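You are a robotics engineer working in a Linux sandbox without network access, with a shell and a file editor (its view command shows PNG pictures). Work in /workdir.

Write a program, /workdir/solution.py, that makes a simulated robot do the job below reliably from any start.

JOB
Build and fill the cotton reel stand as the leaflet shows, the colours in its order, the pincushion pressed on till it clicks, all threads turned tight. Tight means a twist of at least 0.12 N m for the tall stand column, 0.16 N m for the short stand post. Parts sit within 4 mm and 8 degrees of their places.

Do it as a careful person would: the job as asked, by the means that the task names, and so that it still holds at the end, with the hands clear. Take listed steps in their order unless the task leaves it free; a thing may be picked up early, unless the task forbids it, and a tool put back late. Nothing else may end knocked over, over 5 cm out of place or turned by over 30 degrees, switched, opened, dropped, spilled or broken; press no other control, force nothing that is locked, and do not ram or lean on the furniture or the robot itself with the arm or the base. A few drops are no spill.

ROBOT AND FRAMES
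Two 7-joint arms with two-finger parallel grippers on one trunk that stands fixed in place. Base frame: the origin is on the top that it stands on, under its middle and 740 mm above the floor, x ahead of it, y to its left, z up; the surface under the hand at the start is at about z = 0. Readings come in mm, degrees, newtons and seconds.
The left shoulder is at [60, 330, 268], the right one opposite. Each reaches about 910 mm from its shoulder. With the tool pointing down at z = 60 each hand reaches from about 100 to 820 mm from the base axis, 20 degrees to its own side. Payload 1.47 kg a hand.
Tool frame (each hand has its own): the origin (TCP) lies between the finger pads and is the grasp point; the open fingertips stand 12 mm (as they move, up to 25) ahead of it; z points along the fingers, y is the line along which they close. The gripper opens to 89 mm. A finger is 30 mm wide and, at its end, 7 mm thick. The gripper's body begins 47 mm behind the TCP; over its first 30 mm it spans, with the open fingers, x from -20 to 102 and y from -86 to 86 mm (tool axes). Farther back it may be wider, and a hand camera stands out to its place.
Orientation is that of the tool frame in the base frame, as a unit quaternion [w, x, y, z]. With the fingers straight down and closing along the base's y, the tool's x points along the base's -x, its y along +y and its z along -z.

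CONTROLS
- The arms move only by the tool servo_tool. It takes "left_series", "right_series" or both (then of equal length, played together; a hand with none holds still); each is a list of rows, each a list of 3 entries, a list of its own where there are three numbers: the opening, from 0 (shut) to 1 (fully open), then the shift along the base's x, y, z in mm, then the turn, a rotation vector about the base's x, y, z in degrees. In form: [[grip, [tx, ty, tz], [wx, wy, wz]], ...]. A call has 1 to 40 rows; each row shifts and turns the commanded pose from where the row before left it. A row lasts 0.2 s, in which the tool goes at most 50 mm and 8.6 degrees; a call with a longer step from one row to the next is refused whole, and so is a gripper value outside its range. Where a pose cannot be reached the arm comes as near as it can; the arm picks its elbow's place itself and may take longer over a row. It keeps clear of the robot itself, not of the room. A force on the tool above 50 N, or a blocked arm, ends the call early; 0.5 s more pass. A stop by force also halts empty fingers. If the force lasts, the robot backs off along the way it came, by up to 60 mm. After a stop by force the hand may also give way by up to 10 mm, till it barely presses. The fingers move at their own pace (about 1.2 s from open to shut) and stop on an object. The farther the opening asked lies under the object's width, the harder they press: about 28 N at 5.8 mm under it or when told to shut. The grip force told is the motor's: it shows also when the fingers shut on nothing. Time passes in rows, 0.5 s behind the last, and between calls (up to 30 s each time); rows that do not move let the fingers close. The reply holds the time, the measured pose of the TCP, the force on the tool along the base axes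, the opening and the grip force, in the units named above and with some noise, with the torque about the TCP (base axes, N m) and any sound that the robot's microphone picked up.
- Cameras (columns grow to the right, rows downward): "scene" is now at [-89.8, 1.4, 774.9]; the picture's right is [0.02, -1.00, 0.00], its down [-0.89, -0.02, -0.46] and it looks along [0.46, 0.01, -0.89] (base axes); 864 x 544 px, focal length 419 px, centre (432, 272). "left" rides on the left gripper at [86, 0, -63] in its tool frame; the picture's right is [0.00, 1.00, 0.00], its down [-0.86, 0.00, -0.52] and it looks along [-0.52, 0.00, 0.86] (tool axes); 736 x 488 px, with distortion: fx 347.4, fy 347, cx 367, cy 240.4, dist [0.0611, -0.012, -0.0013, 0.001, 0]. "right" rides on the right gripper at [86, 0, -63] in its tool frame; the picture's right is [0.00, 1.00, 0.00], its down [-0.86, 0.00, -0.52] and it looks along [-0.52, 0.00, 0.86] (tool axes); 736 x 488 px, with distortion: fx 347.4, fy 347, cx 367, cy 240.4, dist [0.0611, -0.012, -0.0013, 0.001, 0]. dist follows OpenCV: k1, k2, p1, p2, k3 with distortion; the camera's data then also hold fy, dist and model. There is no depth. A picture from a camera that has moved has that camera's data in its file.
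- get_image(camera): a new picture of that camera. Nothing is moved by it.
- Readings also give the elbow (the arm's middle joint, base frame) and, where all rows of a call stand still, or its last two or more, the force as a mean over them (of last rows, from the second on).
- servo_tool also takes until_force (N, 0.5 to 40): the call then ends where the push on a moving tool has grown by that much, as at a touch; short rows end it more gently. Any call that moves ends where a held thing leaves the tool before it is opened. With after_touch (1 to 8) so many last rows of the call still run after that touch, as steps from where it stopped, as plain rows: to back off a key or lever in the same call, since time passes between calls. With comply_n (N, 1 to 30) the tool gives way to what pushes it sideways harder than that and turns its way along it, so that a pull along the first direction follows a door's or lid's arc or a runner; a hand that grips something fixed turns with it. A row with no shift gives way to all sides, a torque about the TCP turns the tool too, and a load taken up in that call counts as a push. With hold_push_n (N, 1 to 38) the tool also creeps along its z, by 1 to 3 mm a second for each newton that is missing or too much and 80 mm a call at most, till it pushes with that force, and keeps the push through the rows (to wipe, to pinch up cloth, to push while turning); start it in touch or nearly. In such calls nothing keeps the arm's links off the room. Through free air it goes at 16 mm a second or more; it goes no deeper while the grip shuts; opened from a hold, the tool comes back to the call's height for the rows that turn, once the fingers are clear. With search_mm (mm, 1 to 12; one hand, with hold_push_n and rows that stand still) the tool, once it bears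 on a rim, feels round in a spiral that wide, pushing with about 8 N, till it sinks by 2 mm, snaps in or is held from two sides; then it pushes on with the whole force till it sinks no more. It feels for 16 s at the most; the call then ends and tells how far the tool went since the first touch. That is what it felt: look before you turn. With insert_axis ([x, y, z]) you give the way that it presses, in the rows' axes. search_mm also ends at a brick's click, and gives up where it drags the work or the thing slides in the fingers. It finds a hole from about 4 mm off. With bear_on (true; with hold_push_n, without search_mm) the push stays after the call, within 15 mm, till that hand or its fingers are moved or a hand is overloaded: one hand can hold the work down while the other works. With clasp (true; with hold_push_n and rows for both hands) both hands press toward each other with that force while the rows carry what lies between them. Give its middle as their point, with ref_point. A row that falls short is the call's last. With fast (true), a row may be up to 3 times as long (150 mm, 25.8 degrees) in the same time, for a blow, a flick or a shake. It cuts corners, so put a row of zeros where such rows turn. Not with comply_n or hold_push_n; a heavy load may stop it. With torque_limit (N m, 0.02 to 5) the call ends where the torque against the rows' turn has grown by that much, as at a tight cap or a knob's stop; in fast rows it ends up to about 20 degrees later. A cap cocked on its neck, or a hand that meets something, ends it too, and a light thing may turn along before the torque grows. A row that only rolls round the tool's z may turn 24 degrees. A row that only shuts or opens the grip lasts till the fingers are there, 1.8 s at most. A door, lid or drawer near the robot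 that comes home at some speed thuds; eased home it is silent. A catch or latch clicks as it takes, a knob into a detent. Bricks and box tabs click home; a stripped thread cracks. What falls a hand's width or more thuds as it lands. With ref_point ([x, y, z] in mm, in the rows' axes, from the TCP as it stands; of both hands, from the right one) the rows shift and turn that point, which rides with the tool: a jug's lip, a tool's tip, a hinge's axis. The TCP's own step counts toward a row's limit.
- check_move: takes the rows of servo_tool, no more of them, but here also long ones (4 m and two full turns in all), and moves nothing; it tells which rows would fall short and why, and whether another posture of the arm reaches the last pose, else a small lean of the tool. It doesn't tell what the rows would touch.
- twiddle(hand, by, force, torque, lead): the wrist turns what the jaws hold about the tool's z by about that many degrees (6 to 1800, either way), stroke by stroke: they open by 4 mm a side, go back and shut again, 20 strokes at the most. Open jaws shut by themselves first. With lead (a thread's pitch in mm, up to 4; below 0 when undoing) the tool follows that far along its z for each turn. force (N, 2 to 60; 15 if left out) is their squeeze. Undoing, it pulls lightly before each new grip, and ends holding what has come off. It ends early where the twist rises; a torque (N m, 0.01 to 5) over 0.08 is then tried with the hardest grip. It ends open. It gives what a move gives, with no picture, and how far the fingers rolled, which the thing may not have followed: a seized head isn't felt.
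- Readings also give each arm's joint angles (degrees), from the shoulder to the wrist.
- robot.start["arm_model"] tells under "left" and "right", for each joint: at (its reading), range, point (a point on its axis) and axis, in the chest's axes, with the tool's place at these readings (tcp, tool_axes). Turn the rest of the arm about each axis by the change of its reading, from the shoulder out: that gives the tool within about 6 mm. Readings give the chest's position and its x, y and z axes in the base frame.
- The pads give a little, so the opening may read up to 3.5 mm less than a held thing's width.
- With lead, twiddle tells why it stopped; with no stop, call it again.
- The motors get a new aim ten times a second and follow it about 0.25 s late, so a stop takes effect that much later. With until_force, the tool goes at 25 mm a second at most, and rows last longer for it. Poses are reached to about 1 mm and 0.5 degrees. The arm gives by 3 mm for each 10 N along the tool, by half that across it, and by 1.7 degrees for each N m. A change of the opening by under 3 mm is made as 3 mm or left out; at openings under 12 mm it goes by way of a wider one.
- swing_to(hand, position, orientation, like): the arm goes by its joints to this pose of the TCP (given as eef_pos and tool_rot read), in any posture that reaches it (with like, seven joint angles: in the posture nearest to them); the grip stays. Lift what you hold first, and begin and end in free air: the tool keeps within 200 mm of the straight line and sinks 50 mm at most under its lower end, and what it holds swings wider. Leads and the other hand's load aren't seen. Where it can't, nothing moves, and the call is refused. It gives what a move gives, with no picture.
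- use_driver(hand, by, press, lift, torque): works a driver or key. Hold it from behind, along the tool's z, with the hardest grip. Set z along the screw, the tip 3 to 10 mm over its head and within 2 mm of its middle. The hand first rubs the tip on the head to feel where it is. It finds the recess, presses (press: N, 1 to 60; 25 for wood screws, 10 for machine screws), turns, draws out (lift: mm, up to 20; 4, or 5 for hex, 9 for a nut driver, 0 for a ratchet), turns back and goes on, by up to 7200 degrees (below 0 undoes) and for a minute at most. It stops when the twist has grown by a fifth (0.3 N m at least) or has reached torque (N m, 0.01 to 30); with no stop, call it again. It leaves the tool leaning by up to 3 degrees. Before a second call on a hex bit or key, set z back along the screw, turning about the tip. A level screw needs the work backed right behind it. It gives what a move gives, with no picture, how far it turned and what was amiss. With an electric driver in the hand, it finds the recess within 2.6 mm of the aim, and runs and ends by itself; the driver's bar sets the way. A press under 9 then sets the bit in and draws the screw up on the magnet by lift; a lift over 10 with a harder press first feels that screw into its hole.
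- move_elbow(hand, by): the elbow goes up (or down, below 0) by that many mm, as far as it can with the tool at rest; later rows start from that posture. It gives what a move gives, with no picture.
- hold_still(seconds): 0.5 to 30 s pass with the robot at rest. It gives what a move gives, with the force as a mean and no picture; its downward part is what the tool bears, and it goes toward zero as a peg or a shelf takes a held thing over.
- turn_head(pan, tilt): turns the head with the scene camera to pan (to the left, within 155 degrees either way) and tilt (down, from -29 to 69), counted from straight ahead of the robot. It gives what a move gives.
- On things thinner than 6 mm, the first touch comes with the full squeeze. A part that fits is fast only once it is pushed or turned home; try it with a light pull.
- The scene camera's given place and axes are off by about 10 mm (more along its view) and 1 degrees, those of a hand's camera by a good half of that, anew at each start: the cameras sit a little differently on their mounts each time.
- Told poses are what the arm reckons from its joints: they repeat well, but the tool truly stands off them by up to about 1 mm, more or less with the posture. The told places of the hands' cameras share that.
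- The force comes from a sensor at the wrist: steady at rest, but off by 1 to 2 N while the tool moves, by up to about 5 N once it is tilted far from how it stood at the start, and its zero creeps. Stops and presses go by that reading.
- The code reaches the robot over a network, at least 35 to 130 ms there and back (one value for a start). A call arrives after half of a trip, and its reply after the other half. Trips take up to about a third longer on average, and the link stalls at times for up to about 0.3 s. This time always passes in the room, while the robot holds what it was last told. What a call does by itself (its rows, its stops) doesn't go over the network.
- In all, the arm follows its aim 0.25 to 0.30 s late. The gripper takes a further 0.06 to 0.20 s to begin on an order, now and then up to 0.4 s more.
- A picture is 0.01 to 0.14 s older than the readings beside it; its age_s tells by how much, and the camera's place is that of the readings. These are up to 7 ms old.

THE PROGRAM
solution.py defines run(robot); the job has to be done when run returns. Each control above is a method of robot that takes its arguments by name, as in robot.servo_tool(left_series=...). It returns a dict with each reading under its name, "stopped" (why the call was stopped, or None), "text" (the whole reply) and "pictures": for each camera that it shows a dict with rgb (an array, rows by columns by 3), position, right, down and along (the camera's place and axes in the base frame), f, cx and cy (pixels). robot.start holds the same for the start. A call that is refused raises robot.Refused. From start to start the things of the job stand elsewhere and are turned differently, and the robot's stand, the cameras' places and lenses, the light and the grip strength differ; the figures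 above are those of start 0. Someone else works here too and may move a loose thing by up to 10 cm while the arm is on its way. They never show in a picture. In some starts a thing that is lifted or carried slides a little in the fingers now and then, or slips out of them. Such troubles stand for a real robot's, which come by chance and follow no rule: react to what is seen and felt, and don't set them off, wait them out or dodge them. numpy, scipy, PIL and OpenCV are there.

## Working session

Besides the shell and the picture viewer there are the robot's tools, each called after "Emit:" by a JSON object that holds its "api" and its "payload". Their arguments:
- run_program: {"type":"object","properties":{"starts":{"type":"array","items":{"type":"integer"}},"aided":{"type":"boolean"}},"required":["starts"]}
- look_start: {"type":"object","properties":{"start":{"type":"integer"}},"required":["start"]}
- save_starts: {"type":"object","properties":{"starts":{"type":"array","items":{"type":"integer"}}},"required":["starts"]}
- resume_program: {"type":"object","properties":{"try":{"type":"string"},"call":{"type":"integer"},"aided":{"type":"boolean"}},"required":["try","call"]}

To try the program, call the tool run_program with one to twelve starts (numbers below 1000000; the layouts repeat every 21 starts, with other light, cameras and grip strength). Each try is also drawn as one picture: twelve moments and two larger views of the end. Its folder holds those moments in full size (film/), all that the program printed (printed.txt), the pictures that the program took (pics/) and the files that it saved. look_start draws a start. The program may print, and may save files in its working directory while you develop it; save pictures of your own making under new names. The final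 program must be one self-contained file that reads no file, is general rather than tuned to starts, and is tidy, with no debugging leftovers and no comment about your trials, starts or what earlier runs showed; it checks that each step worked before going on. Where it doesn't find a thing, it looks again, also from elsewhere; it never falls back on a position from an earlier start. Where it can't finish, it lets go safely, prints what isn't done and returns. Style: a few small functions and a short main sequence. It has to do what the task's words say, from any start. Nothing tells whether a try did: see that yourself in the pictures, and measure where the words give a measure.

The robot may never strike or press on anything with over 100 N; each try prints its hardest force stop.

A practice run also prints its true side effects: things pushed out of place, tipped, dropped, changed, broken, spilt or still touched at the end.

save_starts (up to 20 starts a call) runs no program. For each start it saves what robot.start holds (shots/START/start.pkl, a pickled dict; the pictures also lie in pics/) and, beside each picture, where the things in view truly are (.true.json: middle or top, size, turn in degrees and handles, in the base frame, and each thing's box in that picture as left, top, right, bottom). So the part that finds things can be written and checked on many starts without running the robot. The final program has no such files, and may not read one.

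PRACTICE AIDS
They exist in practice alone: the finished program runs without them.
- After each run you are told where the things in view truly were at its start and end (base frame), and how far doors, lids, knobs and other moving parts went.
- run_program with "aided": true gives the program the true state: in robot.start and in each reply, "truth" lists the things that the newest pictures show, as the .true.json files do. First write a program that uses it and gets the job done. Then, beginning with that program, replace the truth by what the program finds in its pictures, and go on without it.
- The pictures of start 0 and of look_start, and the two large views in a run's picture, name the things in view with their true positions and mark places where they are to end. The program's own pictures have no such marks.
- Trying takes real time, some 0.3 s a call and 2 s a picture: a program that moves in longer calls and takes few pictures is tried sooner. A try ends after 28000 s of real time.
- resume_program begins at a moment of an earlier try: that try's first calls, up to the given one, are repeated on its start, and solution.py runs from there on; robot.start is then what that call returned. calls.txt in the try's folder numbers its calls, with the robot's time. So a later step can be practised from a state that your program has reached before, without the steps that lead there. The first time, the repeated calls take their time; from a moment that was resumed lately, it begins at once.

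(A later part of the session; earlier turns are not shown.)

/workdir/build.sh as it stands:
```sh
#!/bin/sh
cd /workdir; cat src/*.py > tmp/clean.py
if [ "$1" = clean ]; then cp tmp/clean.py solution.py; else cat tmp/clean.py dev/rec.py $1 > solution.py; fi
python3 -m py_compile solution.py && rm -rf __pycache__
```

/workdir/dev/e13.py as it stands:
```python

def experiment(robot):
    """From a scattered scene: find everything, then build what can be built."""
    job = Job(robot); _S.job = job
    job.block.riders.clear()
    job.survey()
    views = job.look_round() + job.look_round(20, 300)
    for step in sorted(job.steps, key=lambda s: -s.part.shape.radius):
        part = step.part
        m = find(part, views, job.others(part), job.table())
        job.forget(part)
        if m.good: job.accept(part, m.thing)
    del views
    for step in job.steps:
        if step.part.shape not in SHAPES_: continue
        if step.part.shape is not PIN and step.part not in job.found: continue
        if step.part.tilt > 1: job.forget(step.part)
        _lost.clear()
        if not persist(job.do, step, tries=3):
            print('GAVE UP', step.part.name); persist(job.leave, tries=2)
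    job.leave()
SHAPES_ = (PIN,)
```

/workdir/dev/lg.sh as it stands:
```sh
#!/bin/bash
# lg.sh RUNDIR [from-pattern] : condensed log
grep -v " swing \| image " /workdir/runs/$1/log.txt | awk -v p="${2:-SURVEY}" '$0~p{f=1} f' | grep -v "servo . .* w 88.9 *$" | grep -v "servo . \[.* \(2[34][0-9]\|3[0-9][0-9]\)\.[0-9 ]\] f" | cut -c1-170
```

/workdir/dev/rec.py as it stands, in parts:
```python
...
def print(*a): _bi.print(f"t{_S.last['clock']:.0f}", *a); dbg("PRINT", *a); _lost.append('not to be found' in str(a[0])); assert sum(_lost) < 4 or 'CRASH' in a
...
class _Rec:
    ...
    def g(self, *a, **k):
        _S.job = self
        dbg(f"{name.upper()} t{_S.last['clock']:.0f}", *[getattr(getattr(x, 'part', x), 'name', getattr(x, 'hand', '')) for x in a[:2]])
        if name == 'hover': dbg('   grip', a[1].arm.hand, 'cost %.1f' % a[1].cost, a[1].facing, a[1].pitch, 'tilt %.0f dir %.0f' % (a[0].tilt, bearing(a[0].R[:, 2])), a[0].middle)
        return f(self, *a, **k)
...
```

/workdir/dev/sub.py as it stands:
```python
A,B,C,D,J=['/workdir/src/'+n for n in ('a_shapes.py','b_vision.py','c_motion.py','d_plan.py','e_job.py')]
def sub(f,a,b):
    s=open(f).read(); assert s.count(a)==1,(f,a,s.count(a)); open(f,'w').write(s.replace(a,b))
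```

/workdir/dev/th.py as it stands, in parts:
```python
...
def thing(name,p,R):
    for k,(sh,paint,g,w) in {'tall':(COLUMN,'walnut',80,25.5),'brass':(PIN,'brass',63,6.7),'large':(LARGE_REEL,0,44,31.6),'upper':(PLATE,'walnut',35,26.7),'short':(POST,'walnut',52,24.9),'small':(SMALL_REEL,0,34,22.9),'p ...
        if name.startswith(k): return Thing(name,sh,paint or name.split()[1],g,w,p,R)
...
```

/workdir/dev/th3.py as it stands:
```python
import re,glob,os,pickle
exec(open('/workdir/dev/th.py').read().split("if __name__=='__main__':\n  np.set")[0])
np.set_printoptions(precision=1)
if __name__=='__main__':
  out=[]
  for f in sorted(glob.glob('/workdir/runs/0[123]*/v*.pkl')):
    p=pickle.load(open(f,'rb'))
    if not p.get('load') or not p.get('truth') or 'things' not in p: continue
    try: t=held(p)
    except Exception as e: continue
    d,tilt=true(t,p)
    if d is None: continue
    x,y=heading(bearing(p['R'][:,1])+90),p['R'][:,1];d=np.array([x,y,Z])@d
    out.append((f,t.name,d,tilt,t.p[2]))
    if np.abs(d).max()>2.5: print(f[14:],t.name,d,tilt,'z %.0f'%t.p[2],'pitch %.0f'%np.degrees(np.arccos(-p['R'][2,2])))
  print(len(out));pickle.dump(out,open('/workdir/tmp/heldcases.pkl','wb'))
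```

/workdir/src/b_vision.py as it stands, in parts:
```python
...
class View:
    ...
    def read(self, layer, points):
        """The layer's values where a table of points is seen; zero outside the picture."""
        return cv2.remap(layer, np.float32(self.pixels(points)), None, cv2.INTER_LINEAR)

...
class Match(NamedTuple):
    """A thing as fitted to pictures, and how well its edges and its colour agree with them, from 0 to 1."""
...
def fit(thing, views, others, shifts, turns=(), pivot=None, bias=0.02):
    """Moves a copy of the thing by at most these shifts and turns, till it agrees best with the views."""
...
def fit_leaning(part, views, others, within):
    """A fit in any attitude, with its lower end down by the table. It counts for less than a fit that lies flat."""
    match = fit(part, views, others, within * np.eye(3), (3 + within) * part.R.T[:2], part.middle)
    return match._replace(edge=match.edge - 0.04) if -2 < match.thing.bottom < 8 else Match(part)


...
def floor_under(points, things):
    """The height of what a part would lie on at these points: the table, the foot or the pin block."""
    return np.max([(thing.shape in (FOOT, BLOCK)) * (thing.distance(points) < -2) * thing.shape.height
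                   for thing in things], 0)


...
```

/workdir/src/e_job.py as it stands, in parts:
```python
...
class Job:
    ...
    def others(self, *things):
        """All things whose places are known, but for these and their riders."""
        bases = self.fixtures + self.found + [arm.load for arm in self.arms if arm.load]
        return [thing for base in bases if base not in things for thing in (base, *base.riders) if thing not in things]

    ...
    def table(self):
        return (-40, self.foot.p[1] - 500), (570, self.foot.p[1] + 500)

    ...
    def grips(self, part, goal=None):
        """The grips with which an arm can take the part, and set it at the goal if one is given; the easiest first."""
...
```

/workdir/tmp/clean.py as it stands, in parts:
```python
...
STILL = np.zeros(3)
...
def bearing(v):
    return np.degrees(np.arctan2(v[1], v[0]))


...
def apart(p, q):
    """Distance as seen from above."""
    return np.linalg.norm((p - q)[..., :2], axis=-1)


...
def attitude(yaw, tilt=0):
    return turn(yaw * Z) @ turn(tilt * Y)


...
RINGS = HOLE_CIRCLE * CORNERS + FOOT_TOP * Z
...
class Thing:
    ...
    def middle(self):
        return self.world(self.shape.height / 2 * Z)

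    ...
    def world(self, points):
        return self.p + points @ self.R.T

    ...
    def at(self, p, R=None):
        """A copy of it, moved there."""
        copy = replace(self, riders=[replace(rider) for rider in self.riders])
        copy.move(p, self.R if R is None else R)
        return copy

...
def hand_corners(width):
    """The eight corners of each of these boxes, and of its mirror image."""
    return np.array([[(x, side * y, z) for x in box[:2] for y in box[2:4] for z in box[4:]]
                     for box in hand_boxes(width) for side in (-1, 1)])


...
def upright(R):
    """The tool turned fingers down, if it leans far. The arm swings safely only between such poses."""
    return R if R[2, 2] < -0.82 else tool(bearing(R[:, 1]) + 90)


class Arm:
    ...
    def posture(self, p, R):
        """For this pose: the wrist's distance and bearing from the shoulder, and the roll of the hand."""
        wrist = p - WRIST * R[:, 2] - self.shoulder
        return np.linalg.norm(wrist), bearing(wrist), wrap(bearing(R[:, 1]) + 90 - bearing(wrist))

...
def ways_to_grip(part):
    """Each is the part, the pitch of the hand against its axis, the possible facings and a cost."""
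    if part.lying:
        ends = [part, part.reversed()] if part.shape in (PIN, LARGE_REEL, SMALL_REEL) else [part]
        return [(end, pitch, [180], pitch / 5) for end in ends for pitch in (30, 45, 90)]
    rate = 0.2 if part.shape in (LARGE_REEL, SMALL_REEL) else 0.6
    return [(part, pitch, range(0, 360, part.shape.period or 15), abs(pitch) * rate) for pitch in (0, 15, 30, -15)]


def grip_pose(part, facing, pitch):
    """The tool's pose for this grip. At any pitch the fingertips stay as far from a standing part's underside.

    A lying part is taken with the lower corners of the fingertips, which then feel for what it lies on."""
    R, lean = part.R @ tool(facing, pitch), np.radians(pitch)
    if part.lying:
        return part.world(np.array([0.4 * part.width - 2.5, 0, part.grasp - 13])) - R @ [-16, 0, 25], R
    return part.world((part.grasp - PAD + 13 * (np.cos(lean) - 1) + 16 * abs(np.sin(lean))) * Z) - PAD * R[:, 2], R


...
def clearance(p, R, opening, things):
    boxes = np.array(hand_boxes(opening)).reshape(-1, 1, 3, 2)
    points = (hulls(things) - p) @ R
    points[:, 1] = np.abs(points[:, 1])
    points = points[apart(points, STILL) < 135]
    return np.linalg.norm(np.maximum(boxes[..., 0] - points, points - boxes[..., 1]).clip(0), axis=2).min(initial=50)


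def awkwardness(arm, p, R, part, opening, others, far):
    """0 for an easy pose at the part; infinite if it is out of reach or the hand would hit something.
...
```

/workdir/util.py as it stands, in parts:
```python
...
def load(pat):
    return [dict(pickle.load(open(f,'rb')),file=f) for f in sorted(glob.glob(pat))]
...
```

```bash
cd /workdir && grep -h DROP runs/027*/log.txt | cut -c1-200 | grep brass;  grep -h DROP runs/027*/log.txt | grep -v brass | cut -c1-110
```

```text
DROP brass pin 300 from [352.7 222.8  35.6] [([357.0, 189.0, 37.0], 0), ([362.0, 155.0, 37.0], 0), ([308.0, 155.0, 4.0], 90), ([367.0, 122.0, 37.0], 0)]
DROP brass pin 140 from [357.4 189.3  35.9] [([362.0, 155.0, 37.0], 0), ([344.0, 154.0, 54.0], 0), ([308.0, 155.0, 4.0], 90), ([367.0, 122.0, 37.0], 0)]
DROP brass pin 300 from [367.1 122.4  34.4] [([364.0, 155.0, 37.0], 6), ([355.0, 156.0, 53.0], 19), ([315.0, 94.0, 4.0], 90), ([308.0, 155.0, 4.0], 90)]
DROP brass pin 300 from [363.6 251.1  34.5] [([359.0, 217.0, 37.0], 0), ([350.0, 213.0, 54.0], 0), ([356.0, 184.0, 37.0], 0), ([352.0, 150.0, 37.0], 0)]
DROP brass pin 300 from [355.6 183.6  35.2] [([356.0, 184.0, 37.0], 0), ([351.0, 150.0, 37.0], 0), ([361.0, 219.0, 37.0], 6), ([395.0, 204.0, 17.0], 117)]
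DROP brass pin 300 from [352.3 148.3  35. ] [([356.0, 184.0, 37.0], 0), ([301.0, 118.0, 4.0], 90), ([395.0, 204.0, 17.0], 117), ([360.0, 219.0, 37.0], 6)]
DROP brass pin 300 from [278.7 156.   35. ] [([288.0, 189.0, 37.0], 0), ([296.0, 221.0, 37.0], 0), ([305.0, 254.0, 37.0], 0), ([198.0, 81.0, 4.0], 90)]
DROP brass pin 140 from [287.1 189.2  34.5] [([296.0, 222.0, 37.0], 0), ([305.0, 254.0, 37.0], 0), ([273.0, 100.0, 4.0], 90), ([198.0, 81.0, 4.0], 90)]
DROP brass pin 300 from [295.1 222.5  34.9] [([290.0, 195.0, 25.0], 90), ([305.0, 254.0, 37.0], 0), ([273.0, 100.0, 4.0], 90), ([198.0, 81.0, 4.0], 90)]
DROP brass pin 300 from [304.3 254.5  34.9] [([290.0, 195.0, 25.0], 90), ([273.0, 100.0, 4.0], 90), ([198.0, 81.0, 4.0], 90), ([597.0, 142.0, 4.0], 90)]
DROP brass pin 300 from [340.7 160.2  36. ] [([349.0, 193.0, 37.0], 0), ([335.0, 98.0, 4.0], 90), ([357.0, 226.0, 37.0], 0), ([366.0, 259.0, 37.0], 0)]
DROP brass pin 140 from [349.3 192.3  35.4] [([357.0, 226.0, 37.0], 0), ([406.0, 169.0, 4.0], 90), ([366.0, 259.0, 37.0], 0), ([335.0, 98.0, 4.0], 90)]
DROP brass pin 300 from [357.3 226.   34.8] [([360.0, 227.0, 37.0], 9), ([366.0, 258.0, 37.0], 0), ([406.0, 169.0, 4.0], 90), ([335.0, 98.0, 4.0], 90)]
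DROP brass pin 300 from [365.7 259.   35.1] [([361.0, 227.0, 37.0], 9), ([308.0, 239.0, 4.0], 90), ([406.0, 169.0, 4.0], 90), ([335.0, 98.0, 4.0], 90)]
DROP tall stand column 300 from [ 474.4 -239.9   29.4] [([451.0, -212.0, 61.0], 0)]
DROP large green reel 140 from [262.3 171.5  29.6] [([285.0, 112.0, 15.0], 90), ([145.0, 212.0, 21.0], 0), ([3
DROP large blue reel 300 from [145.7 212.3  29.5] [([224.0, 242.0, 16.0], 90), ([285.0, 112.0, 15.0], 90), ([1
DROP large yellow reel 300 from [371.7 346.2  29.6] [([369.0, 276.0, 21.0], 180), ([224.0, 242.0, 16.0], 90), 
DROP large red reel 140 from [104.9  -0.8  30.2] [([153.0, -32.0, 16.0], 90), ([285.0, 112.0, 15.0], 90), ([22
DROP upper tier plate 300 from [441.7  28.1  30.3] [([405.0, 20.0, 21.0], 0)]
DROP short stand post 300 from [ 208.3 -171.5   30. ] [([224.0, -133.0, 31.0], 0)]
DROP small white reel 140 from [ 295.7 -144.    30.1] [([241.0, -113.0, 14.0], 180), ([349.0, -197.0, 14.0], 0
DROP small pink reel 300 from [ 348.2 -196.8   30.1] [([333.0, -162.0, 14.0], 0), ([305.0, -219.0, 14.0], 0), 
DROP small white reel 300 from [ 150.5 -145.5   30.6] [([176.0, -118.0, 14.0], 0), ([241.0, -113.0, 14.0], 180
DROP small pink reel 140 from [ 304.1 -217.6   30.7] [([297.0, -168.0, 14.0], 0), ([333.0, -162.0, 14.0], 0), 
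DROP pincushion 300 from [ 404.9 -310.8   30. ] []
DROP tall stand column 300 from [ 375.5 -163.1   30.2] [([355.0, -132.0, 61.0], 0)]
DROP large green reel 140 from [131.4 207.1  29.7] [([168.0, 195.0, 21.0], 0), ([143.0, 124.0, 21.0], 0), ([13
DROP large blue reel 300 from [143.  123.7  29.9] [([168.0, 195.0, 21.0], 0), ([132.0, 39.0, 21.0], 0), ([444.
DROP large yellow reel 300 from [444.6 115.2  30.3] [([393.0, 78.0, 21.0], 0), ([168.0, 195.0, 21.0], 0), ([13
DROP large red reel 140 from [131.6  38.6  30.2] [([108.0, 55.0, 16.0], 90), ([168.0, 195.0, 21.0], 0), ([393.
DROP upper tier plate 300 from [435.5  -1.8  30.3] [([422.0, 1.0, 21.0], 0)]
DROP short stand post 300 from [ 418.8 -100.4   30.2] [([375.0, -28.0, 16.0], 83)]
DROP small white reel 140 from [ 149.  -114.6   30.2] [([125.0, -119.0, 12.0], 90), ([78.0, -185.0, 14.0], 0),
DROP small pink reel 300 from [ 353.9 -226.    29.9] [([340.0, -187.0, 14.0], 0), ([407.0, -226.0, 14.0], 0), 
DROP small white reel 300 from [ 406.7 -225.8   30.5] [([397.0, -220.0, 12.0], 90), ([340.0, -187.0, 14.0], 0)
DROP small pink reel 140 from [  78.6 -185.4   30.1] [([102.0, -165.0, 12.0], 90), ([125.0, -119.0, 12.0], 90)
DROP pincushion 300 from [ 337.  -292.9   29.5] [([313.0, -212.0, 18.0], 180)]
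DROP tall stand column 300 from [  95.8 -163.6   30.1] [([125.0, -140.0, 61.0], 0)]
DROP large green reel 140 from [426.4  55.   30.3] [([412.0, 62.0, 21.0], 0), ([469.0, 200.0, 21.0], 0), ([157
DROP large blue reel 300 from [131.5 -86.5  30.9] [([149.0, -68.0, 16.0], 90), ([157.0, 216.0, 21.0], 0), ([41
DROP large yellow reel 300 from [157.3 217.1  29.5] [([412.0, 62.0, 21.0], 0), ([469.0, 200.0, 21.0], 0), ([41
DROP large red reel 140 from [467.8 200.   30.2] [([434.0, 142.0, 16.0], 90), ([412.0, 62.0, 21.0], 0), ([414.
DROP upper tier plate 300 from [430.1 -31.9  29.5] [([391.0, -28.0, 24.0], 4)]
DROP short stand post 300 from [ 319.9 -238.8   30. ] [([311.0, -199.0, 31.0], 0)]
DROP small white reel 140 from [ 476.5 -230.9   30.2] [([461.0, -247.0, 12.0], 90), ([355.0, -169.0, 14.0], 0)
DROP pincushion 300 from [ 432.7 -171.8   29.7] []
DROP tall stand column 300 from [132.5  65.   30.2] [([233.0, 73.0, 14.0], 93)]
DROP large green reel 140 from [265.5 130.3  29.7] [([322.0, 110.0, 25.0], 161), ([167.0, 233.0, 21.0], 0), ([
DROP large blue reel 300 from [487.9 140.7  29.9] [([481.0, 124.0, 16.0], 90), ([322.0, 110.0, 25.0], 161), ([
DROP large yellow reel 300 from [166.6 234.5  30.4] [([200.0, 276.0, 16.0], 90), ([89.0, 223.0, 21.0], 0), ([3
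DROP large red reel 140 from [ 89.  223.3  29.6] [([124.0, 240.0, 16.0], 90), ([200.0, 276.0, 16.0], 90), ([32
DROP upper tier plate 300 from [445.9 -20.6  29.2] [([398.0, -63.0, 21.0], 180)]
DROP short stand post 300 from [ 449.6 -295.4   29.4] [([383.0, -273.0, 13.0], 90)]
DROP small pink reel 300 from [420.6  91.9  30.5] [([393.0, 70.0, 12.0], 90), ([126.0, -20.0, 14.0], 0), ([237
DROP small white reel 300 from [ 236.5 -176.3   30.4] [([226.0, -236.0, 14.0], 0), ([106.0, -216.0, 14.0], 0),
DROP pincushion 300 from [ 340.7 -299.2   30.2] []
```

```bash
cd /workdir && python3 - <<'E'
exec(open('/workdir/dev/sub.py').read())
sub(B,'''    """A fit in any attitude, with its lower end down by the table. It counts for less than a fit that lies flat."""
    match = fit(part, views, others, within * np.eye(3), (3 + within) * part.R.T[:2], part.middle)
    return match._replace(edge=match.edge - 0.04) if -2 < match.thing.bottom < 8 else Match(part)
''','''    """A fit at any height and tilt, unless that sinks into what it lies on. It counts for less than a plain fit."""
    match = fit(part, views, others, within * np.eye(3), (3 + within) * part.R.T[:2], part.middle)
    core = match.thing.world(part.shape.core)
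    sunk = match.thing.bottom < -2 or match.thing.lying and any(core[:, 2] < floor_under(core, others) + 1)
    return Match(part) if sunk else match._replace(edge=match.edge - 0.04)
''')
sub(D,"for pitch in (30, 45, 90)]","for pitch in (30, 45, 60, 90, 120)]")
E
cat > dev/tg.py <<'E'
"""offline planner for a lying part: tg.py RUNDIR CALL name x y z(middle) tilt dir"""
import types
exec(open('/workdir/dev/th3.py').read().split("if __name__=='__main__':\n  out")[0])
for n in 'c_motion','d_plan','e_job': exec(open(f'/workdir/src/{n}.py').read())
def mkjob(p):
    R=types.SimpleNamespace(start=pickle.load(open('/workdir/shots/0/start.pkl','rb')))
    job=Job(R);job.found=[t for t in (thing(*u) for u in p['things']) if t and t.name[:3] not in('arm','hea')]
    job.foot=[t for t in job.found if t.name=='foot'][0];job.block.riders.clear()
    job.far=max([475]+[t.p[0]+t.shape.radius+20 for t in job.found if t.tilt<1]);return job
if __name__=='__main__':
    d,n,name=sys.argv[1:4];x,y,z,tilt,dr=map(float,sys.argv[4:9])
    f=[f for f in sorted(glob.glob(f'/workdir/runs/{d}/v*.pkl')) if int(f[-10:-6])<=int(n)][-1]
    job=mkjob(pickle.load(open(f,'rb')));R=attitude(dr,tilt);t=thing(name,STILL,R);t=t.at(np.array([x,y,z])-t.middle)
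    job.found=[o for o in job.found if np.linalg.norm(o.middle-t.middle)>6]
    goal=t.at(job.foot.world(RINGS[0]-14*Z),job.foot.R);t0=time.time()
    for G in job.grips(t,goal),job.grips(t): print([(g.arm.hand[0],g.pitch,int(bearing(g.part.R[:,2])),round(g.cost)) for g in G],time.time()-t0)
E
grep -n "PRINT no hand" runs/031_start25/log.txt runs/030_start27/log.txt runs/028_start21/log.txt | awk -F: '{print $1,$2}' | while read f n; do echo $f $(head -$n $f | grep -o "#[0-9]*" | tail -1); done | uniq
python3 dev/tg.py 031_start25 175 "brass pin 1" 395.6 203.3 15.1 67 173;  python3 dev/tg.py 030_start27 372 "brass pin 3" 200.6 21 23.3 90 -164; python3 dev/tg.py 028_start21 424 "brass pin 3" 316.5 90.5 3.3 90 -177;  python3 dev/tg.py 028_start21 282 "brass pin 2" 337.5 66.8 15.3 67 -129; python3 dev/tg.py 030_start27 372 "brass pin 9" 597 142 3.3 90 167
```

```text
runs/031_start25/log.txt #165
runs/031_start25/log.txt #389
runs/030_start27/log.txt #373
runs/028_start21/log.txt #298
runs/028_start21/log.txt #424
[] 0.7397663593292236
[] 0.7397871017456055
[('l', 45, 16, 22), ('r', 45, 16, 23)] 0.8987855911254883
[('l', 45, 16, 15), ('r', 45, 16, 16), ('l', 60, 16, 19), ('r', 60, 16, 19), ('l', 90, 16, 24), ('r', 90, 16, 25), ('r', 90, -164, 26), ('l', 90, -164, 27)] 0.8988397121429443
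[] 0.8118760585784912
[] 0.8118975162506104
[] 0.8416130542755127
[('r', 60, -129, 15), ('l', 60, -129, 16), ('r', 90, -129, 23), ('l', 90, -129, 23)] 0.8416624069213867
[] 0.8439068794250488
[] 0.843951940536499
```

```bash
cd /workdir && cat >> dev/tg.py <<'E'
    if len(sys.argv)>9:
        O=job.others(t);print([(o.name[:9],o.middle.round()) for o in O if apart(o.p,t.p)<150],job.far)
        for arm,(end,pitch,fs,c) in product(job.arms,ways_to_grip(t)):
            p,R=grip_pose(end,180,pitch);co=p+hand_corners(t.width+14).reshape(-1,3)@R.T
            near=min(O,key=lambda o:clearance(p,R,t.width+14,[o]))
            print(arm.hand[0],pitch,int(bearing(end.R[:,2])),np.round(arm.posture(p,R)),np.round(arm.posture(p*[1,1,0]+300*Z,upright(R))),'clear %.0f'%clearance(p,R,t.width+14,O),near.name,'far %.0f'%(job.far+.4*co[:,2]-co[:,0]).min(),'z %.1f'%co[:,2].min(),'self %.1f'%clearance(p,R,t.width+14,[end]),awkwardness(arm,p,R,end,t.width+14,O,job.far))
E
python3 dev/tg.py 031_start25 165 "brass pin 1" 395.6 203.3 15.1 67 173 v; python3 dev/tg.py 028_start21 424 "brass pin 3" 316.5 90.5 3.3 90 -177 v
```

```text
[] 0.7502868175506592
[] 0.7503080368041992
[('pin block', array([358., 199.,  11.])), ('large yel', array([394.,  77.,  21.])), ('brass pin', array([356., 183.,  36.])), ('brass pin', array([361., 218.,  37.]))] 489.34928801219945
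l 30 173 [201. -32.  25.] [440. -21.  14.] clear 0 brass pin 3 far 99 z 22.0 self 7.1 inf
l 45 173 [259. -26.  19.] [368. -26.  19.] clear 0 brass pin 4 far 77 z 22.0 self 7.1 inf
l 60 173 [327. -22.  15.] [428. -22.  15.] clear 0 pin block far 38 z 22.0 self 7.1 inf
l 90 173 [461. -18.  11.] [529. -18.  11.] clear 0 pin block far -23 z 9.5 self 7.0 inf
l 120 173 [573. -16.   9.] [464. -20.  13.] clear 0 pin block far -127 z -32.1 self 7.0 inf
l 30 -7 [ 673.  -15. -172.] [ 485.  -19. -168.] clear 32 pin block far -248 z -21.2 self 7.0 inf
l 45 -7 [ 634.  -15. -172.] [ 481.  -20. -167.] clear 26 pin block far -201 z 7.5 self 7.1 inf
l 60 -7 [ 585.  -15. -172.] [ 475.  -20. -167.] clear 18 pin block far -136 z 7.9 self 7.1 inf
l 90 -7 [ 464.  -18. -169.] [ 532.  -18. -169.] clear 4 pin block far 31 z 7.9 self 7.0 inf
l 120 -7 [ 327.  -22. -165.] [ 429.  -22. -165.] clear 0 pin block far 78 z 4.0 self 7.0 inf
r 30 173 [579.  73. -80.] [682.  59. -66.] clear 0 brass pin 3 far 99 z 22.0 self 7.1 inf
r 45 173 [593.  67. -74.] [648.  67. -74.] clear 0 brass pin 4 far 77 z 22.0 self 7.1 inf
r 60 173 [617.  61. -68.] [676.  61. -68.] clear 0 pin block far 38 z 22.0 self 7.1 inf
r 90 173 [681.  50. -57.] [729.  50. -57.] clear 0 pin block far -23 z 9.5 self 7.0 inf
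r 120 173 [750.  43. -50.] [694.  57. -64.] clear 0 pin block far -127 z -32.1 self 7.0 inf
r 30 -7 [822.  39. 134.] [705.  55. 118.] clear 32 pin block far -248 z -21.2 self 7.0 inf
r 45 -7 [792.  40. 133.] [703.  55. 118.] clear 26 pin block far -201 z 7.5 self 7.1 inf
r 60 -7 [758.  42. 131.] [700.  56. 117.] clear 18 pin block far -136 z 7.9 self 7.1 inf
r 90 -7 [683.  50. 123.] [731.  50. 123.] clear 4 pin block far 31 z 7.9 self 7.0 inf
r 120 -7 [617.  61. 112.] [676.  61. 112.] clear 0 pin block far 78 z 4.0 self 7.0 inf
[] 0.7687277793884277
[] 0.7687482833862305
[('foot', array([272., -18.,  10.])), ('tall stan', array([272., -17.,  81.])), ('brass pin', array([318.,  25.,  38.])), ('upper tie', array([406.,  20.,  21.])), ('large gre', array([286., 112.,  16.])), ('brass pin', array([338.,  69.,  15.]))] 475
l 30 -177 [278. -87.  90.] [432. -47.  50.] clear 0 head pole far 172 z 3.1 self 7.0 inf
l 45 -177 [264. -77.  80.] [435. -46.  49.] clear 0 large green reel far 163 z 3.1 self 7.1 inf
l 60 -177 [274. -65.  68.] [367. -65.  68.] clear 0 large green reel far 156 z 3.1 self 7.1 inf
l 90 -177 [350. -43.  46.] [447. -43.  46.] clear 0 large green reel far 81 z 3.1 self 7.0 inf
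l 120 -177 [454. -31.  34.] [515. -31.  34.] clear 0 large green reel far 21 z -12.9 self 7.0 inf
l 30 2 [ 563.  -24. -153.] [ 466.  -40. -137.] clear 0 brass pin 2 far -106 z 3.1 self 7.0 inf
l 45 2 [ 513.  -27. -150.] [ 462.  -40. -137.] clear 0 brass pin 2 far -32 z 3.1 self 7.1 inf
l 60 2 [ 460.  -30. -147.] [ 521.  -30. -147.] clear 0 brass pin 2 far 53 z 3.1 self 7.1 inf
l 90 2 [ 352.  -43. -134.] [ 449.  -43. -134.] clear 0 large green reel far 140 z 3.1 self 7.0 inf
l 120 2 [ 279.  -63. -114.] [ 370.  -63. -114.] clear 0 large green reel far 141 z -12.9 self 7.0 inf
r 30 -177 [424.  88. -85.] [551.  62. -59.] clear 0 head pole far 172 z 3.1 self 7.0 inf
r 45 -177 [419.  82. -79.] [554.  61. -58.] clear 0 large green reel far 163 z 3.1 self 7.1 inf
r 60 -177 [430.  74. -71.] [495.  74. -71.] clear 0 large green reel far 156 z 3.1 self 7.1 inf
r 90 -177 [491.  59. -56.] [565.  59. -56.] clear 0 large green reel far 81 z 3.1 self 7.0 inf
r 120 -177 [579.  48. -45.] [627.  48. -45.] clear 0 large green reel far 21 z -12.9 self 7.0 inf
r 30 2 [673.  41. 142.] [582.  56. 127.] clear 0 brass pin 2 far -106 z 3.1 self 7.0 inf
r 45 2 [630.  43. 140.] [578.  56. 127.] clear 0 brass pin 2 far -32 z 3.1 self 7.1 inf
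r 60 2 [584.  47. 136.] [633.  47. 136.] clear 0 brass pin 2 far 53 z 3.1 self 7.1 inf
r 90 2 [494.  58. 125.] [567.  58. 125.] clear 0 large green reel far 140 z 3.1 self 7.0 inf
r 120 2 [434.  73. 110.] [497.  73. 110.] clear 0 large green reel far 141 z -12.9 self 7.0 inf
```

```bash
cd /workdir && sed -i 's/^SHAPES_ = .*/SHAPES_ = (COLUMN, PLATE, POST, SMALL_REEL)/' dev/e13.py && ./build.sh dev/e13.py && python3 -c "import solution"; grep -h "^wall" runs/022*/log.txt | tr '\n' ' '
```

```text
wall start 09:18:35 wall 1063.506855249405 cpu 68.249545827 wall start 09:18:27 wall 1085.327127456665 cpu 68.653029749 wall start 09:18:35 wall 1015.8415718078613 cpu 75.764940416 wall start 09:17:54 wall 1085.8152158260345 cpu 63.572976623 wall start 09:17:53 wall 1070.9531736373901 cpu 66.729281775 wall start 09:18:33 wall 1087.3428182601929 cpu 70.320052809 wall start 09:17:54 wall 1162.8244264125824 cpu 73.650430388 wall start 09:17:53 wall 1074.7090365886688 cpu 69.927762256 
```

Emit:
{"api": "resume_program", "payload": {"try": "027_start25", "call": 438, "aided": true}}

```text
start 25: the program ran to its end; ended at 1857 s after 642 calls; force stops 0; side effects: reel large blue on the floor; picture: runs/032_start25/film.png
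truly, at the start (base frame, mm): iron stand foot middle [277.0, -10.0, 16.0], turned -93.0 degrees; brass reel pin middle [363.0, 251.0, 37.0], turned 84.0 degrees; brass reel pin middle [360.0, 217.0, 37.0], turned 84.0 degrees; brass reel pin middle [356.0, 184.0, 37.0], turned 84.0 degrees; brass reel pin middle [352.0, 150.0, 37.0], turned 84.0 degrees; large cotton reel middle [132.0, 207.0, 21.0], turned -59.0 degrees; large cotton reel middle [132.0, 39.0, 21.0], turned 124.0 degrees; large cotton reel middle [444.0, 116.0, 21.0], turned -77.0 degrees; upper tier plate middle [436.0, -2.0, 21.0], turned -178.0 degrees; small cotton reel middle [354.0, -226.0, 14.0], turned -170.0 degrees; small cotton reel middle [149.0, -113.0, 14.0], turned 132.0 degrees; small cotton reel middle [78.0, -185.0, 14.0], turned -119.0 degrees; small cotton reel middle [407.0, -226.0, 14.0], turned -75.0 degrees; tall stand column middle [375.0, -163.0, 61.0], turned -134.0 degrees; short stand post middle [419.0, -100.0, 31.0], turned -77.0 degrees; pincushion middle [336.0, -293.0, 18.0], turned -57.0 degrees
truly, at the end (base frame, mm): iron stand foot middle [276.0, -10.0, 16.0], turned -93.0 degrees; brass reel pin middle [395.0, 204.0, 17.0], turned 24.0 degrees; brass reel pin middle [360.0, 219.0, 37.0], turned 86.0 degrees; brass reel pin middle [356.0, 184.0, 37.0], turned 80.0 degrees; brass reel pin middle [301.0, 118.0, 4.0], turned 89.0 degrees; large cotton reel middle [-320.0, 135.0, -724.0], turned 85.0 degrees; large cotton reel middle [168.0, 195.0, 21.0], turned -55.0 degrees; large cotton reel middle [393.0, 78.0, 21.0], turned -50.0 degrees; upper tier plate middle [277.0, -10.0, 126.0], turned -91.0 degrees; small cotton reel middle [300.0, -33.0,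 127.0], turned 112.0 degrees; small cotton reel middle [253.0, -34.0, 127.0], turned -61.0 degrees; tall stand column middle [276.0, -10.0, 81.0], turned -130.0 degrees; short stand post middle [276.0, -10.0, 162.0], turned 100.0 degrees
t1738 the small pink reel 1 slipped out of the fingers
t1834 no hand can get at the small pink reel 1
t1849 no hand can get at the small pink reel 1
t1849 GAVE UP small pink reel 1
```

```bash
cd /workdir && dev/lg.sh 032_start25 "FETCH.*short" | grep -v "^   #.*servo.* \(1[0-9][0-9]\)\.[0-9 ]\] f" | cut -c1-150 | head -190
```

```text
FETCH t1029 short stand post short stand post
SEARCH t1029 short stand post
   #188 t1030 servo l [277.1 -10.4 299.4] f [-0.7  0.2 -0.6] tz -0.02 w 36.0    
   detect short stand post [391.2 -46.3   0. ] e0.10 c0.36 true-est [  3.8  22.3 -17.5] tilt 90
   fallen short stand post [395.5 -25.5  12.6] tilt 90 dir 88 e0.43 c0.63 true-est [-0.5  1.5  0.4] tilt 90 ddir 0
   detect short stand post [394.  -14.8   0. ] e0.07 c0.45 true-est [  1.   -9.2 -17.5] tilt 90
   fallen short stand post [395.3 -24.8  12.6] tilt 90 dir 87 e0.42 c0.61 true-est [-0.3  0.8  0.4] tilt 90 ddir 1
HOVER t1112 short stand post short stand post
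   grip left cost 15.6 180 45 tilt 90 dir 87 [395.3 -24.8  12.6]
   fit short stand post 2+1 d [-0.2  0.6  0. ] [ 0.   0.  -0.2] e0.41 c0.39 true-est [-0.3  0.1  0.4] tilt 90 ddir 1
   #241 t1117 servo l [396.2   2.6  69.5] f [-0.8 -0.1 -0.1] tz 0.04 w 39.1    
   fit short stand post 2+1 d [-0.2 -0.1  0. ] [ 0.  -0.   0.3] e0.42 c0.30 true-est [0.  0.3 0.4] tilt 90 ddir 0
   #244 t1120 servo l [395.8 -10.   41.8] f [-0.8  0.   0. ] tz 0.06 w 39.1 5    
   #245 t1122 servo l [395.9  -8.9  28.8] f [-0.8  0.  -0.2] tz 0.05 w 39.1 3    
   #246 t1124 servo l [395.8  -8.9  28.7] f [-0.9  0.  -0.3] tz 0.07 w 24.5    
   #247 t1125 servo l [395.8  -9.1  58.5] f [-0.7  0.  -0.4] tz 0.04 w 24.5    
AIM t1125 left short stand post
   #248 t1128 servo l [395.7  -9.  299.4] f [-0.9 -0.1 -0.5] tz -0.02 w 24.5    
   held short stand post [ 0.3  0.4 -0. ] [0. 0. 0.] e0.61 true-est [-0.8 -0.5  0.3] tilt 0 
   fit foot 2+1 d [0.9 1.2 0. ] [ 0.   0.  -0.1] e0.47 c0.00 true-est [-1.7 -0.2  6. ] tilt 0 dyaw 0.3
   fit tall stand column 2+0 d [0.3 0.2 0. ] [0. 0. 0.] e0.45 c0.00 true-est [-1.8 -0.3  0. ] tilt 0
INSERT t1134 left short stand post
   #254 t1136 servo l [289.    0.8 201.9] f [-1.2  0.1 -0.3] tz 0.07 w 24.5    
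   fit foot 2+1 d [-0.4 -0.3  0. ] [ 0.   0.  -0.2] e0.47 c0.72 true-est [-1.4  0.1  6. ] tilt 0 dyaw 0.5
SCREW t1141 left short stand post
   #261 t1212 twidd l [276.3 -10.6 183.7] f [-1.2  0.1 -0.4] tz -0.02 w 37.7 1800 20 0.28 1.25   1200.0 
   #262 t1257 twidd l [276.3 -11.  183. ] f [-1.   0.1 -0.3] tz -0.02 w 37.7 1800 20 0.28 1.25 the twist at the wrist rose to the torque asked for  23
SEEN_IN_PLACE t1264 left short stand post
   #269 t1266 servo l [276.2 -10.7 212.9] f [-0.8  0.  -0.4] tz -0.03 w 33.7    
   #270 t1267 servo l [276.5 -10.5 268.3] f [-0.9  0.2 -0.6] tz -0.02 w 33.7    
   fit foot 2+1 d [-0.2 -1.2  0. ] [0.  0.  0.1] e0.43 c0.62 true-est [-1.2  1.3  6. ] tilt 0 dyaw 0.4
   fit short stand post 2+0 d [-0.1 -0.2  0. ] [0. 0. 0.] e0.50 c0.27 true-est [-1.1  1.4  0. ] tilt 0
FETCH t1268 small white reel 1 small white reel 1
SEARCH t1268 small white reel 1
   #273 t1269 servo l [276.1 -10.3 299.8] f [-0.7  0.2 -0.5] tz -0.03 w 33.7    
   detect small white reel 1 [ 398.  -218.3    0. ] e0.21 c0.53 true-est [-1.  -1.7 -2. ] tilt 90
   fallen small white reel 1 [ 398.3 -221.7   11.5] tilt 90 dir -66 e0.41 c0.53 true-est [-1.3  1.7  0.5] tilt 90 ddir -0
   detect small white reel 1 [ 399.2 -219.7    0. ] e0.27 c0.87 true-est [-2.2 -0.3 -2. ] tilt 90
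   fallen small white reel 1 [ 398.  -220.8   11.5] tilt 90 dir 114 e0.41 c0.59 true-est [-1.   0.8  0.5] tilt 90 ddir 0
HOVER t1338 small white reel 1 small white reel 1
   grip right cost 16.3 180 45 tilt 90 dir -66 [ 398.  -220.8   11.5]
   fit small white reel 1 2+1 d [-1.   0.7  0. ] [0.  0.  0.3] e0.50 c0.64 true-est [-0.1  0.1  0.5] tilt 90 ddir -0
   #321 t1342 servo r [ 406.9 -243.7   68.6] f [-0.7 -0.1  0.5] tz -0.14 w 37.7    
   fit small white reel 1 2+1 d [0.3 0.1 0. ] [ 0.   0.  -0.4] e0.53 c0.66 true-est [-0.4  0.1  0.5] tilt 90 ddir 0
   #324 t1346 servo r [ 403.  -232.2   41.7] f [-0.6  0.3  0.7] tz -0.11 w 37.7 5    
   #325 t1348 servo r [ 402.9 -232.1   28.3] f [-0.7  0.1  0.5] tz -0.14 w 37.7 3    
   #326 t1349 servo r [ 403.1 -232.1   28.4] f [-0.3  0.1  1.1] tz -0.14 w 22.4    
   #327 t1351 servo r [ 402.3 -232.3   58.1] f [-0.7 -0.1  0.4] tz -0.14 w 22.4    
AIM t1351 right small white reel 1
   #328 t1353 servo r [ 402.6 -232.2  299.8] f [-0.3  0.1 -0.2] tz 0.02 w 22.4    
   #331 t1359 servo r [319.1  13.4 215.7] f [0.1 0.2 0.1] tz -0.01 w 22.4    
   held small white reel 1 [-0.1  0.1 -0.4] [0. 0. 0.] e0.56 true-est [-0.3 -0.3  0.1] tilt 0 SLID
   fit foot 2+1 d [-1.1  0.5  0. ] [0. 0. 0.] e0.48 c0.64 true-est [-0.1  0.8  6. ] tilt 0 dyaw 0.4
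   fit upper tier plate 2+1 d [-0.1  0.   0. ] [ 0.   0.  -0.4] e0.44 c0.33 true-est [0.5 0.9 0. ] tilt 0 dyaw 0.4
INSERT t1360 right small white reel 1
   held small white reel 1 [0.9 0.1 0. ] [0. 0. 0.] e0.55 true-est [-1.4 -0.7  0.3] tilt 0 
   fit foot 2+1 d [-0.   0.4  0. ] [0.  0.  0.1] e0.48 c0.77 true-est [-0.1  0.4  6. ] tilt 0 dyaw 0.3
   fit foot 2+1 d [-0.1 -0.2 -0. ] [0. 0. 0.] e0.52 c0.76 true-est [0.1 0.7 6. ] tilt 0 dyaw 0.3
SEEN_IN_PLACE t1377 right small white reel 1
   #348 t1379 servo r [317.6  15.3 226.2] f [-0.1 -0.1  0.3] tz -0.04 w 31.6    
   fit foot 2+1 d [1.1 0.4 0. ] [0.  0.  0.2] e0.38 c0.61 true-est [-1.   0.3  6. ] tilt 0 dyaw 0.1
   fit small white reel 1 2+0 d [-0.6 -0.5  0. ] [0. 0. 0.] e0.63 c0.38 true-est [-0.3  0.3  0. ] tilt 0
FETCH t1380 small pink reel 2 small pink reel 2
HOVER t1385 small pink reel 2 small pink reel 2
   grip right cost 5.6 30 0 tilt 0 dir 0 [ 340.5 -188.9   14. ]
   fit small pink reel 2 2+0 d [-0.5  0.9  0. ] [0. 0. 0.] e0.61 c0.74 true-est [0. 1. 0.] tilt 0
   #357 t1389 servo r [ 340.3 -187.5   69.5] f [-0.3  0.2  0.7] tz 0.01 w 36.4    
   fit small pink reel 2 2+0 d [-0.3  0.6  0. ] [0. 0. 0.] e0.57 c0.69 true-est [0.3 0.4 0. ] tilt 0
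   #360 t1392 servo r [ 339.4 -188.    41.9] f [-0.5  0.1  0.5] tz 0.02 w 36.4 5    
   #361 t1393 servo r [ 339.8 -187.2   33.9] f [-0.7 -0.3  0.9] tz 0.01 w 36.4 5    
   #362 t1394 servo r [ 339.8 -187.2   34. ] f [-0.8 -0.2  0.7] tz 0.02 w 22.8    
   #363 t1395 servo r [ 339.8 -186.9   64.2] f [-0.7 -0.2  0.5] tz 0.01 w 22.8    
AIM t1395 right small pink reel 2
   #364 t1397 servo r [ 339.5 -187.5  299.5] f [-0.9 -0.3  0.5] tz 0.01 w 22.8    
   #367 t1401 servo r [300.  -34.3 222.7] f [-0.5 -0.3  0.4] tz 0.02 w 22.8    
   held small pink reel 2 [ 0.3 -0.2  0. ] [0. 0. 0.] e0.47 true-est [-0.1  0.3  0.1] tilt 0 
   fit foot 2+1 d [0.1 0.1 0. ] [ 0.   0.  -0.2] e0.55 c0.48 true-est [-1.1  0.1  6. ] tilt 0 dyaw 0.3
   fit upper tier plate 2+1 d [ 0.1 -0.2  0. ] [0.  0.  0.3] e0.52 c0.56 true-est [-0.7  0.3  0. ] tilt 0 dyaw 0.0
INSERT t1402 right small pink reel 2
   fit foot 2+1 d [-0.4  0.3  0. ] [0.  0.  0.1] e0.54 c0.44 true-est [-0.7 -0.2  6. ] tilt 0 dyaw 0.2
SEEN_IN_PLACE t1412 right small pink reel 2
   #377 t1413 servo r [300. -34. 173.] f [-0.6  0.   0.3] tz 0.02 w 32.0    
   #378 t1414 servo r [300.1 -33.5 227.2] f [-0.5 -0.2  0.1] tz 0.01 w 32.0    
   fit foot 2+1 d [ 0.8 -0.4  0. ] [ 0.  0. -0.] e0.49 c0.48 true-est [-1.5  0.3  6. ] tilt 0 dyaw 0.2
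   fit small pink reel 2 2+0 d [-0.1  0.4  0. ] [0. 0. 0.] e0.64 c0.69 true-est [-0.5  0.4  0. ] tilt 0
FETCH t1415 small white reel 2 small white reel 2
SEARCH t1415 small white reel 2
   detect small white reel 2 [ 128.2 -115.     0. ] e0.22 c0.73 true-est [-3.2 -4.  -2. ] tilt 90
   fallen small white reel 2 [ 119.3 -117.2   11.5] tilt 90 dir 95 e0.22 c0.61 true-est [ 5.7 -1.8  0.5] tilt 90 ddir 9
   detect small white reel 2 [ 126. -117.    0.] e0.25 c0.88 true-est [-1. -2. -2.] tilt 90
   fallen small white reel 2 [ 126.1 -119.    11.5] tilt 90 dir 14 e0.40 c0.71 true-est [-1.1  0.   0.5] tilt 90 ddir 0
HOVER t1538 small white reel 2 small white reel 2
   grip left cost 46.3 180 45 tilt 90 dir -166 [ 126.1 -119.    11.5]
   fit small white reel 2 2+1 d [-1.3 -0.8  0. ] [-0.   0.   0.1] e0.49 c0.76 true-est [0.2 0.9 0.5] tilt 90 ddir 0
   #440 t1542 servo l [ 100.  -126.8   68.6] f [-1.3  0.  -0.5] tz -0.07 w 36.4    
   fit small white reel 2 2+1 d [ 0.1 -0.   0. ] [-0.  -0.   0.1] e0.48 c0.73 true-est [0.1 1.  0.5] tilt 90 ddir 0
   #443 t1546 servo l [ 110.9 -123.5   41.5] f [-1.   0.2 -0.6] tz -0.07 w 36.4 5    
   #444 t1549 servo l [ 112.1 -123.6   28.9] f [-0.8  0.8  1. ] tz -0.05 w 36.4 3    
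   #445 t1550 servo l [ 111.9 -123.5   28.7] f [-1.2 -0.1 -0.3] tz -0.04 w 22.8    
   #446 t1552 servo l [ 111.7 -123.3   58. ] f [-0.9  0.2 -0.7] tz -0.06 w 22.8    
AIM t1552 left small white reel 2
   #447 t1553 servo l [ 112.1 -123.1  299.7] f [-1.2 -0.4 -0.5] tz -0.02 w 22.8    
   #450 t1560 servo l [237.2 -37.7 216.7] f [-0.6  0.3 -0.6] tz -0.07 w 22.8    
   held small white reel 2 [-0.3  0.4 -0.6] [0. 0. 0.] e0.59 true-est [1.  0.4 0.2] tilt 1 SLID
   fit foot 2+1 d [-2.6 -0.9  0. ] [0.  0.  0.1] e0.42 c0.61 true-est [1.1 1.1 6. ] tilt 0 dyaw 0.1
   fit upper tier plate 2+1 d [-0.7 -0.1  0. ] [0.  0.  0.5] e0.42 c0.46 true-est [2.2 1.4 0. ] tilt 0 dyaw -0.7
INSERT t1561 left small white reel 2
   held small white reel 2 [ 0.9 -0.3 -0. ] [0. 0. 0.] e0.53 true-est [-0.2  0.8  0.1] tilt 1 
   fit foot 2+1 d [ 0.1 -0.   0. ] [ 0.   0.  -0.2] e0.43 c0.76 true-est [1.  1.2 6. ] tilt 0 dyaw 0.3
   held small white reel 2 [0.2 0.7 0. ] [0. 0. 0.] e0.56 true-est [-0.5 -0.6  0.9] tilt 1 
   fit foot 2+1 d [0.4 0.1 0. ] [ 0.   0.  -0.4] e0.44 c0.75 true-est [0.6 1.1 6. ] tilt 0 dyaw 0.7
   held small white reel 2 [-0.3 -0.6 -0. ] [0. 0. 0.] e0.50 true-est [ 0.4 -0.2  0.7] tilt 1 
   fit foot 2+1 d [-0.9 -0.   0. ] [0.  0.  0.2] e0.44 c0.76 true-est [1.4 1.1 6. ] tilt 0 dyaw 0.4
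   held small white reel 2 [ 0.4 -0.3 -0. ] [0. 0. 0.] e0.55 true-est [-0.1  1.   1.1] tilt 1 
   fit foot 2+1 d [0.5 0.  0. ] [ 0.   0.  -0.1] e0.44 c0.74 true-est [0.9 1.1 6. ] tilt 0 dyaw 0.6
   held small white reel 2 [ 0.1  0.  -0. ] [0. 0. 0.] e0.54 true-est [-0.1  0.9  1. ] tilt 1 
   fit foot 2+1 d [ 0.5 -0.   0. ] [0.  0.  0.1] e0.44 c0.74 true-est [0.5 1.1 6. ] tilt 0 dyaw 0.5
   held small white reel 2 [-0.  0.  0.] [0. 0. 0.] e0.51 true-est [-0.1  0.8  0.9] tilt 1 
   fit foot 2+1 d [-0.   0.3  0. ] [ 0.   0.  -0.1] e0.44 c0.75 true-est [0.5 0.9 6. ] tilt 0 dyaw 0.6
   fit foot 2+1 d [ 0.3 -0.2  0. ] [0.  0.  0.3] e0.52 c0.79 true-est [0.2 1.1 6. ] tilt 0 dyaw 0.3
SEEN_IN_PLACE t1611 left small white reel 2
   #497 t1614 servo l [236.4 -38.2 226.3] f [-1.1  0.2 -1. ] tz -0.06 w 31.6    
   fit foot 2+1 d [ 1.1  0.2 -0. ] [ 0.   0.  -0.5] e0.36 c0.66 true-est [-0.9  0.9  6. ] tilt 0 dyaw 0.8
   fit small white reel 2 2+0 d [-0.3 -0.9  0. ] [0. 0. 0.] e0.64 c0.40 true-est [-0.1  0.6  0. ] tilt 0
FETCH t1615 small pink reel 1 small pink reel 1
SEARCH t1615 small pink reel 1
   detect small pink reel 1 [ 106.1 -162.3    0. ] e0.28 c0.66 true-est [-4.1 -3.7 -3. ] tilt 90
   fallen small pink reel 1 [ 102.8 -166.2   11.5] tilt 90 dir 46 e0.36 c0.40 true-est [-0.8  0.2 -0.5] tilt 90 ddir -1
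   detect small pink reel 1 [ 102.1 -162.5    0. ] e0.24 c0.80 true-est [-0.1 -3.5 -3. ] tilt 90
   fallen small pink reel 1 [ 103.3 -165.5   11.5] tilt 90 dir 46 e0.41 c0.70 true-est [-1.3 -0.5 -0.5] tilt 90 ddir -1
HOVER t1692 small pink reel 1 small pink reel 1
   grip right cost 22.0 180 90 tilt 90 dir -134 [ 103.3 -165.5   11.5]
   fit small pink reel 1 2+1 d [ 0.4 -0.1  0. ] [-0. -0. -1.] e0.51 c0.46 true-est [-1.5 -0.5 -0.5] tilt 90 ddir -0
   #548 t1696 servo r [ 109.7 -158.8   64.6] f [-0.5 -0.6  0.5] tz 0.03 w 36.7    
   fit small pink reel 1 2+1 d [-0.2  0.5  0. ] [-0.   0.   0.2] e0.50 c0.41 true-est [-1.3 -1.  -0.5] tilt 90 ddir -0
   #551 t1699 servo r [ 109.4 -159.4   37.4] f [-0.9 -0.3  0.3] tz 0.03 w 36.7 5    
   #552 t1702 servo r [ 108.7 -158.6   24.7] f [-0.6 -0.3  0.6] tz 0.02 w 36.7 3 stopped in row 9 (right hand): touch   
   #553 t1704 servo r [ 109.  -158.1   25.5] f [-1.4  0.4  3.9] tz 0.01 w 22.1    
   #554 t1705 servo r [ 108.9 -158.1   55. ] f [-0.5 -0.3  0.1] tz 0.02 w 22.1    
PUT_DOWN t1705 right small pink reel 1
   #555 t1736 servo r [ 109.  -158.1  299.2] f [-0.6 -0.3  0.3] tz 0.02 w 22.1    
PRINT the small pink reel 1 slipped out of the fingers
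FETCH t1738 small pink reel 1 small pink reel 1
SEARCH t1738 small pink reel 1
   detect small pink reel 1 [ 152.  -300.1    0. ] e0.24 c0.71 true-est [-4.  -0.9 -2. ] tilt 90
   fallen small pink reel 1 [ 147.5 -302.9   11.5] tilt 90 dir 94 e0.41 c0.56 true-est [0.5 1.9 0.5] tilt 90 ddir 0
   detect small pink reel 1 [ 155.8 -301.5    0. ] e0.19 c0.75 true-est [-7.8  0.5 -2. ] tilt 90
   fallen small pink reel 1 [ 148.6 -301.8   11.5] tilt 90 dir 94 e0.35 c0.68 true-est [-0.6  0.8  0.5] tilt 90 ddir -0
   #605 check right hand would fall short: row 2, 3, 4, 5, 6, 7, 8 (row 2: the arm would meet the robot's body; short by 32.0 mm and 5.0 degrees; no c
   #607 check right hand would fall short: row 2, 3, 4, 5, 6, 7, 8 (row 2: the arm would meet the robot's body; short by 32.0 mm and 5.0 degrees; no c
   #609 check right hand would fall short: row 2, 3, 4, 5, 6, 7, 8 (row 2: the arm would meet the robot's body; short by 33.0 mm and 0.0 degrees; no c
   #611 check right hand would fall short: row 2, 3, 4, 5, 6, 7, 8 (row 2: the arm would meet the robot's body; short by 32.0 mm and 5.0 degrees; no c
   #613 check right hand would fall short: row 2, 3, 4, 5, 6, 7, 8 (row 2: the arm would meet the robot's body; short by 32.0 mm and 5.0 degrees; no c
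   #615 check right hand would fall short: row 2, 3, 4, 5, 6, 7, 8 (row 2: the arm would meet the robot's body; short by 33.0 mm and 0.0 degrees; no c
   #617 check right hand would fall short: row 2, 3, 4, 5, 6, 7, 8 (row 2: the arm would meet the robot's body; short by 32.0 mm and 5.0 degrees; no c
   #619 check right hand would fall short: row 2, 3, 4, 5, 6, 7, 8 (row 2: the arm would meet the robot's body; short by 32.0 mm and 5.0 degrees; no c
   #621 check right hand would fall short: row 2, 3, 4, 5, 6, 7, 8 (row 2: the arm would meet the robot's body; short by 33.0 mm and 0.0 degrees; no c
PRINT no hand can get at the small pink reel 1
FETCH t1834 small pink reel 1 small pink reel 1
   #623 check right hand would fall short: row 2, 3, 4, 5, 6, 7, 8 (row 2: the arm would meet the robot's body; short by 32.0 mm and 5.0 degrees; no c
   #625 check right hand would fall short: row 2, 3, 4, 5, 6, 7, 8 (row 2: the arm would meet the robot's body; short by 32.0 mm and 5.0 degrees; no c
   #627 check right hand would fall short: row 2, 3, 4, 5, 6, 7, 8 (row 2: the arm would meet the robot's body; short by 33.0 mm and 0.0 degrees; no c
   #629 check right hand would fall short: row 2, 3, 4, 5, 6, 7, 8 (row 2: the arm would meet the robot's body; short by 32.0 mm and 5.0 degrees; no c
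   #631 check right hand would fall short: row 2, 3, 4, 5, 6, 7, 8 (row 2: the arm would meet the robot's body; short by 32.0 mm and 5.0 degrees; no c
   #633 check right hand would fall short: row 2, 3, 4, 5, 6, 7, 8 (row 2: the arm would meet the robot's body; short by 33.0 mm and 0.0 degrees; no c
   #635 check right hand would fall short: row 2, 3, 4, 5, 6, 7, 8 (row 2: the arm would meet the robot's body; short by 32.0 mm and 5.0 degrees; no c
   #637 check right hand would fall short: row 2, 3, 4, 5, 6, 7, 8 (row 2: the arm would meet the robot's body; short by 32.0 mm and 5.0 degrees; no c
   #639 check right hand would fall short: row 2, 3, 4, 5, 6, 7, 8 (row 2: the arm would meet the robot's body; short by 33.0 mm and 0.0 degrees; no c
PRINT no hand can get at the small pink reel 1
PRINT GAVE UP small pink reel 1
wall 1838.463944196701 cpu 429.046321694
```

```bash
cd /workdir && python3 - <<'E'
exec(open('/workdir/dev/sub.py').read())
sub(D,'''        return part.world(np.array([0.4 * part.width - 2.5, 0, part.grasp - 13])) - R @ [-16, 0, 25], R
''','''        along = part.shape.height / 2 + 16 if pitch == 90 else part.grasp - 13
        return part.world(np.array([0.4 * part.width - 2.5, 0, along])) - R @ [-16, 0, 25], R
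''')
E
./build.sh && python3 -c "import solution"
```

```text
(no output)
```

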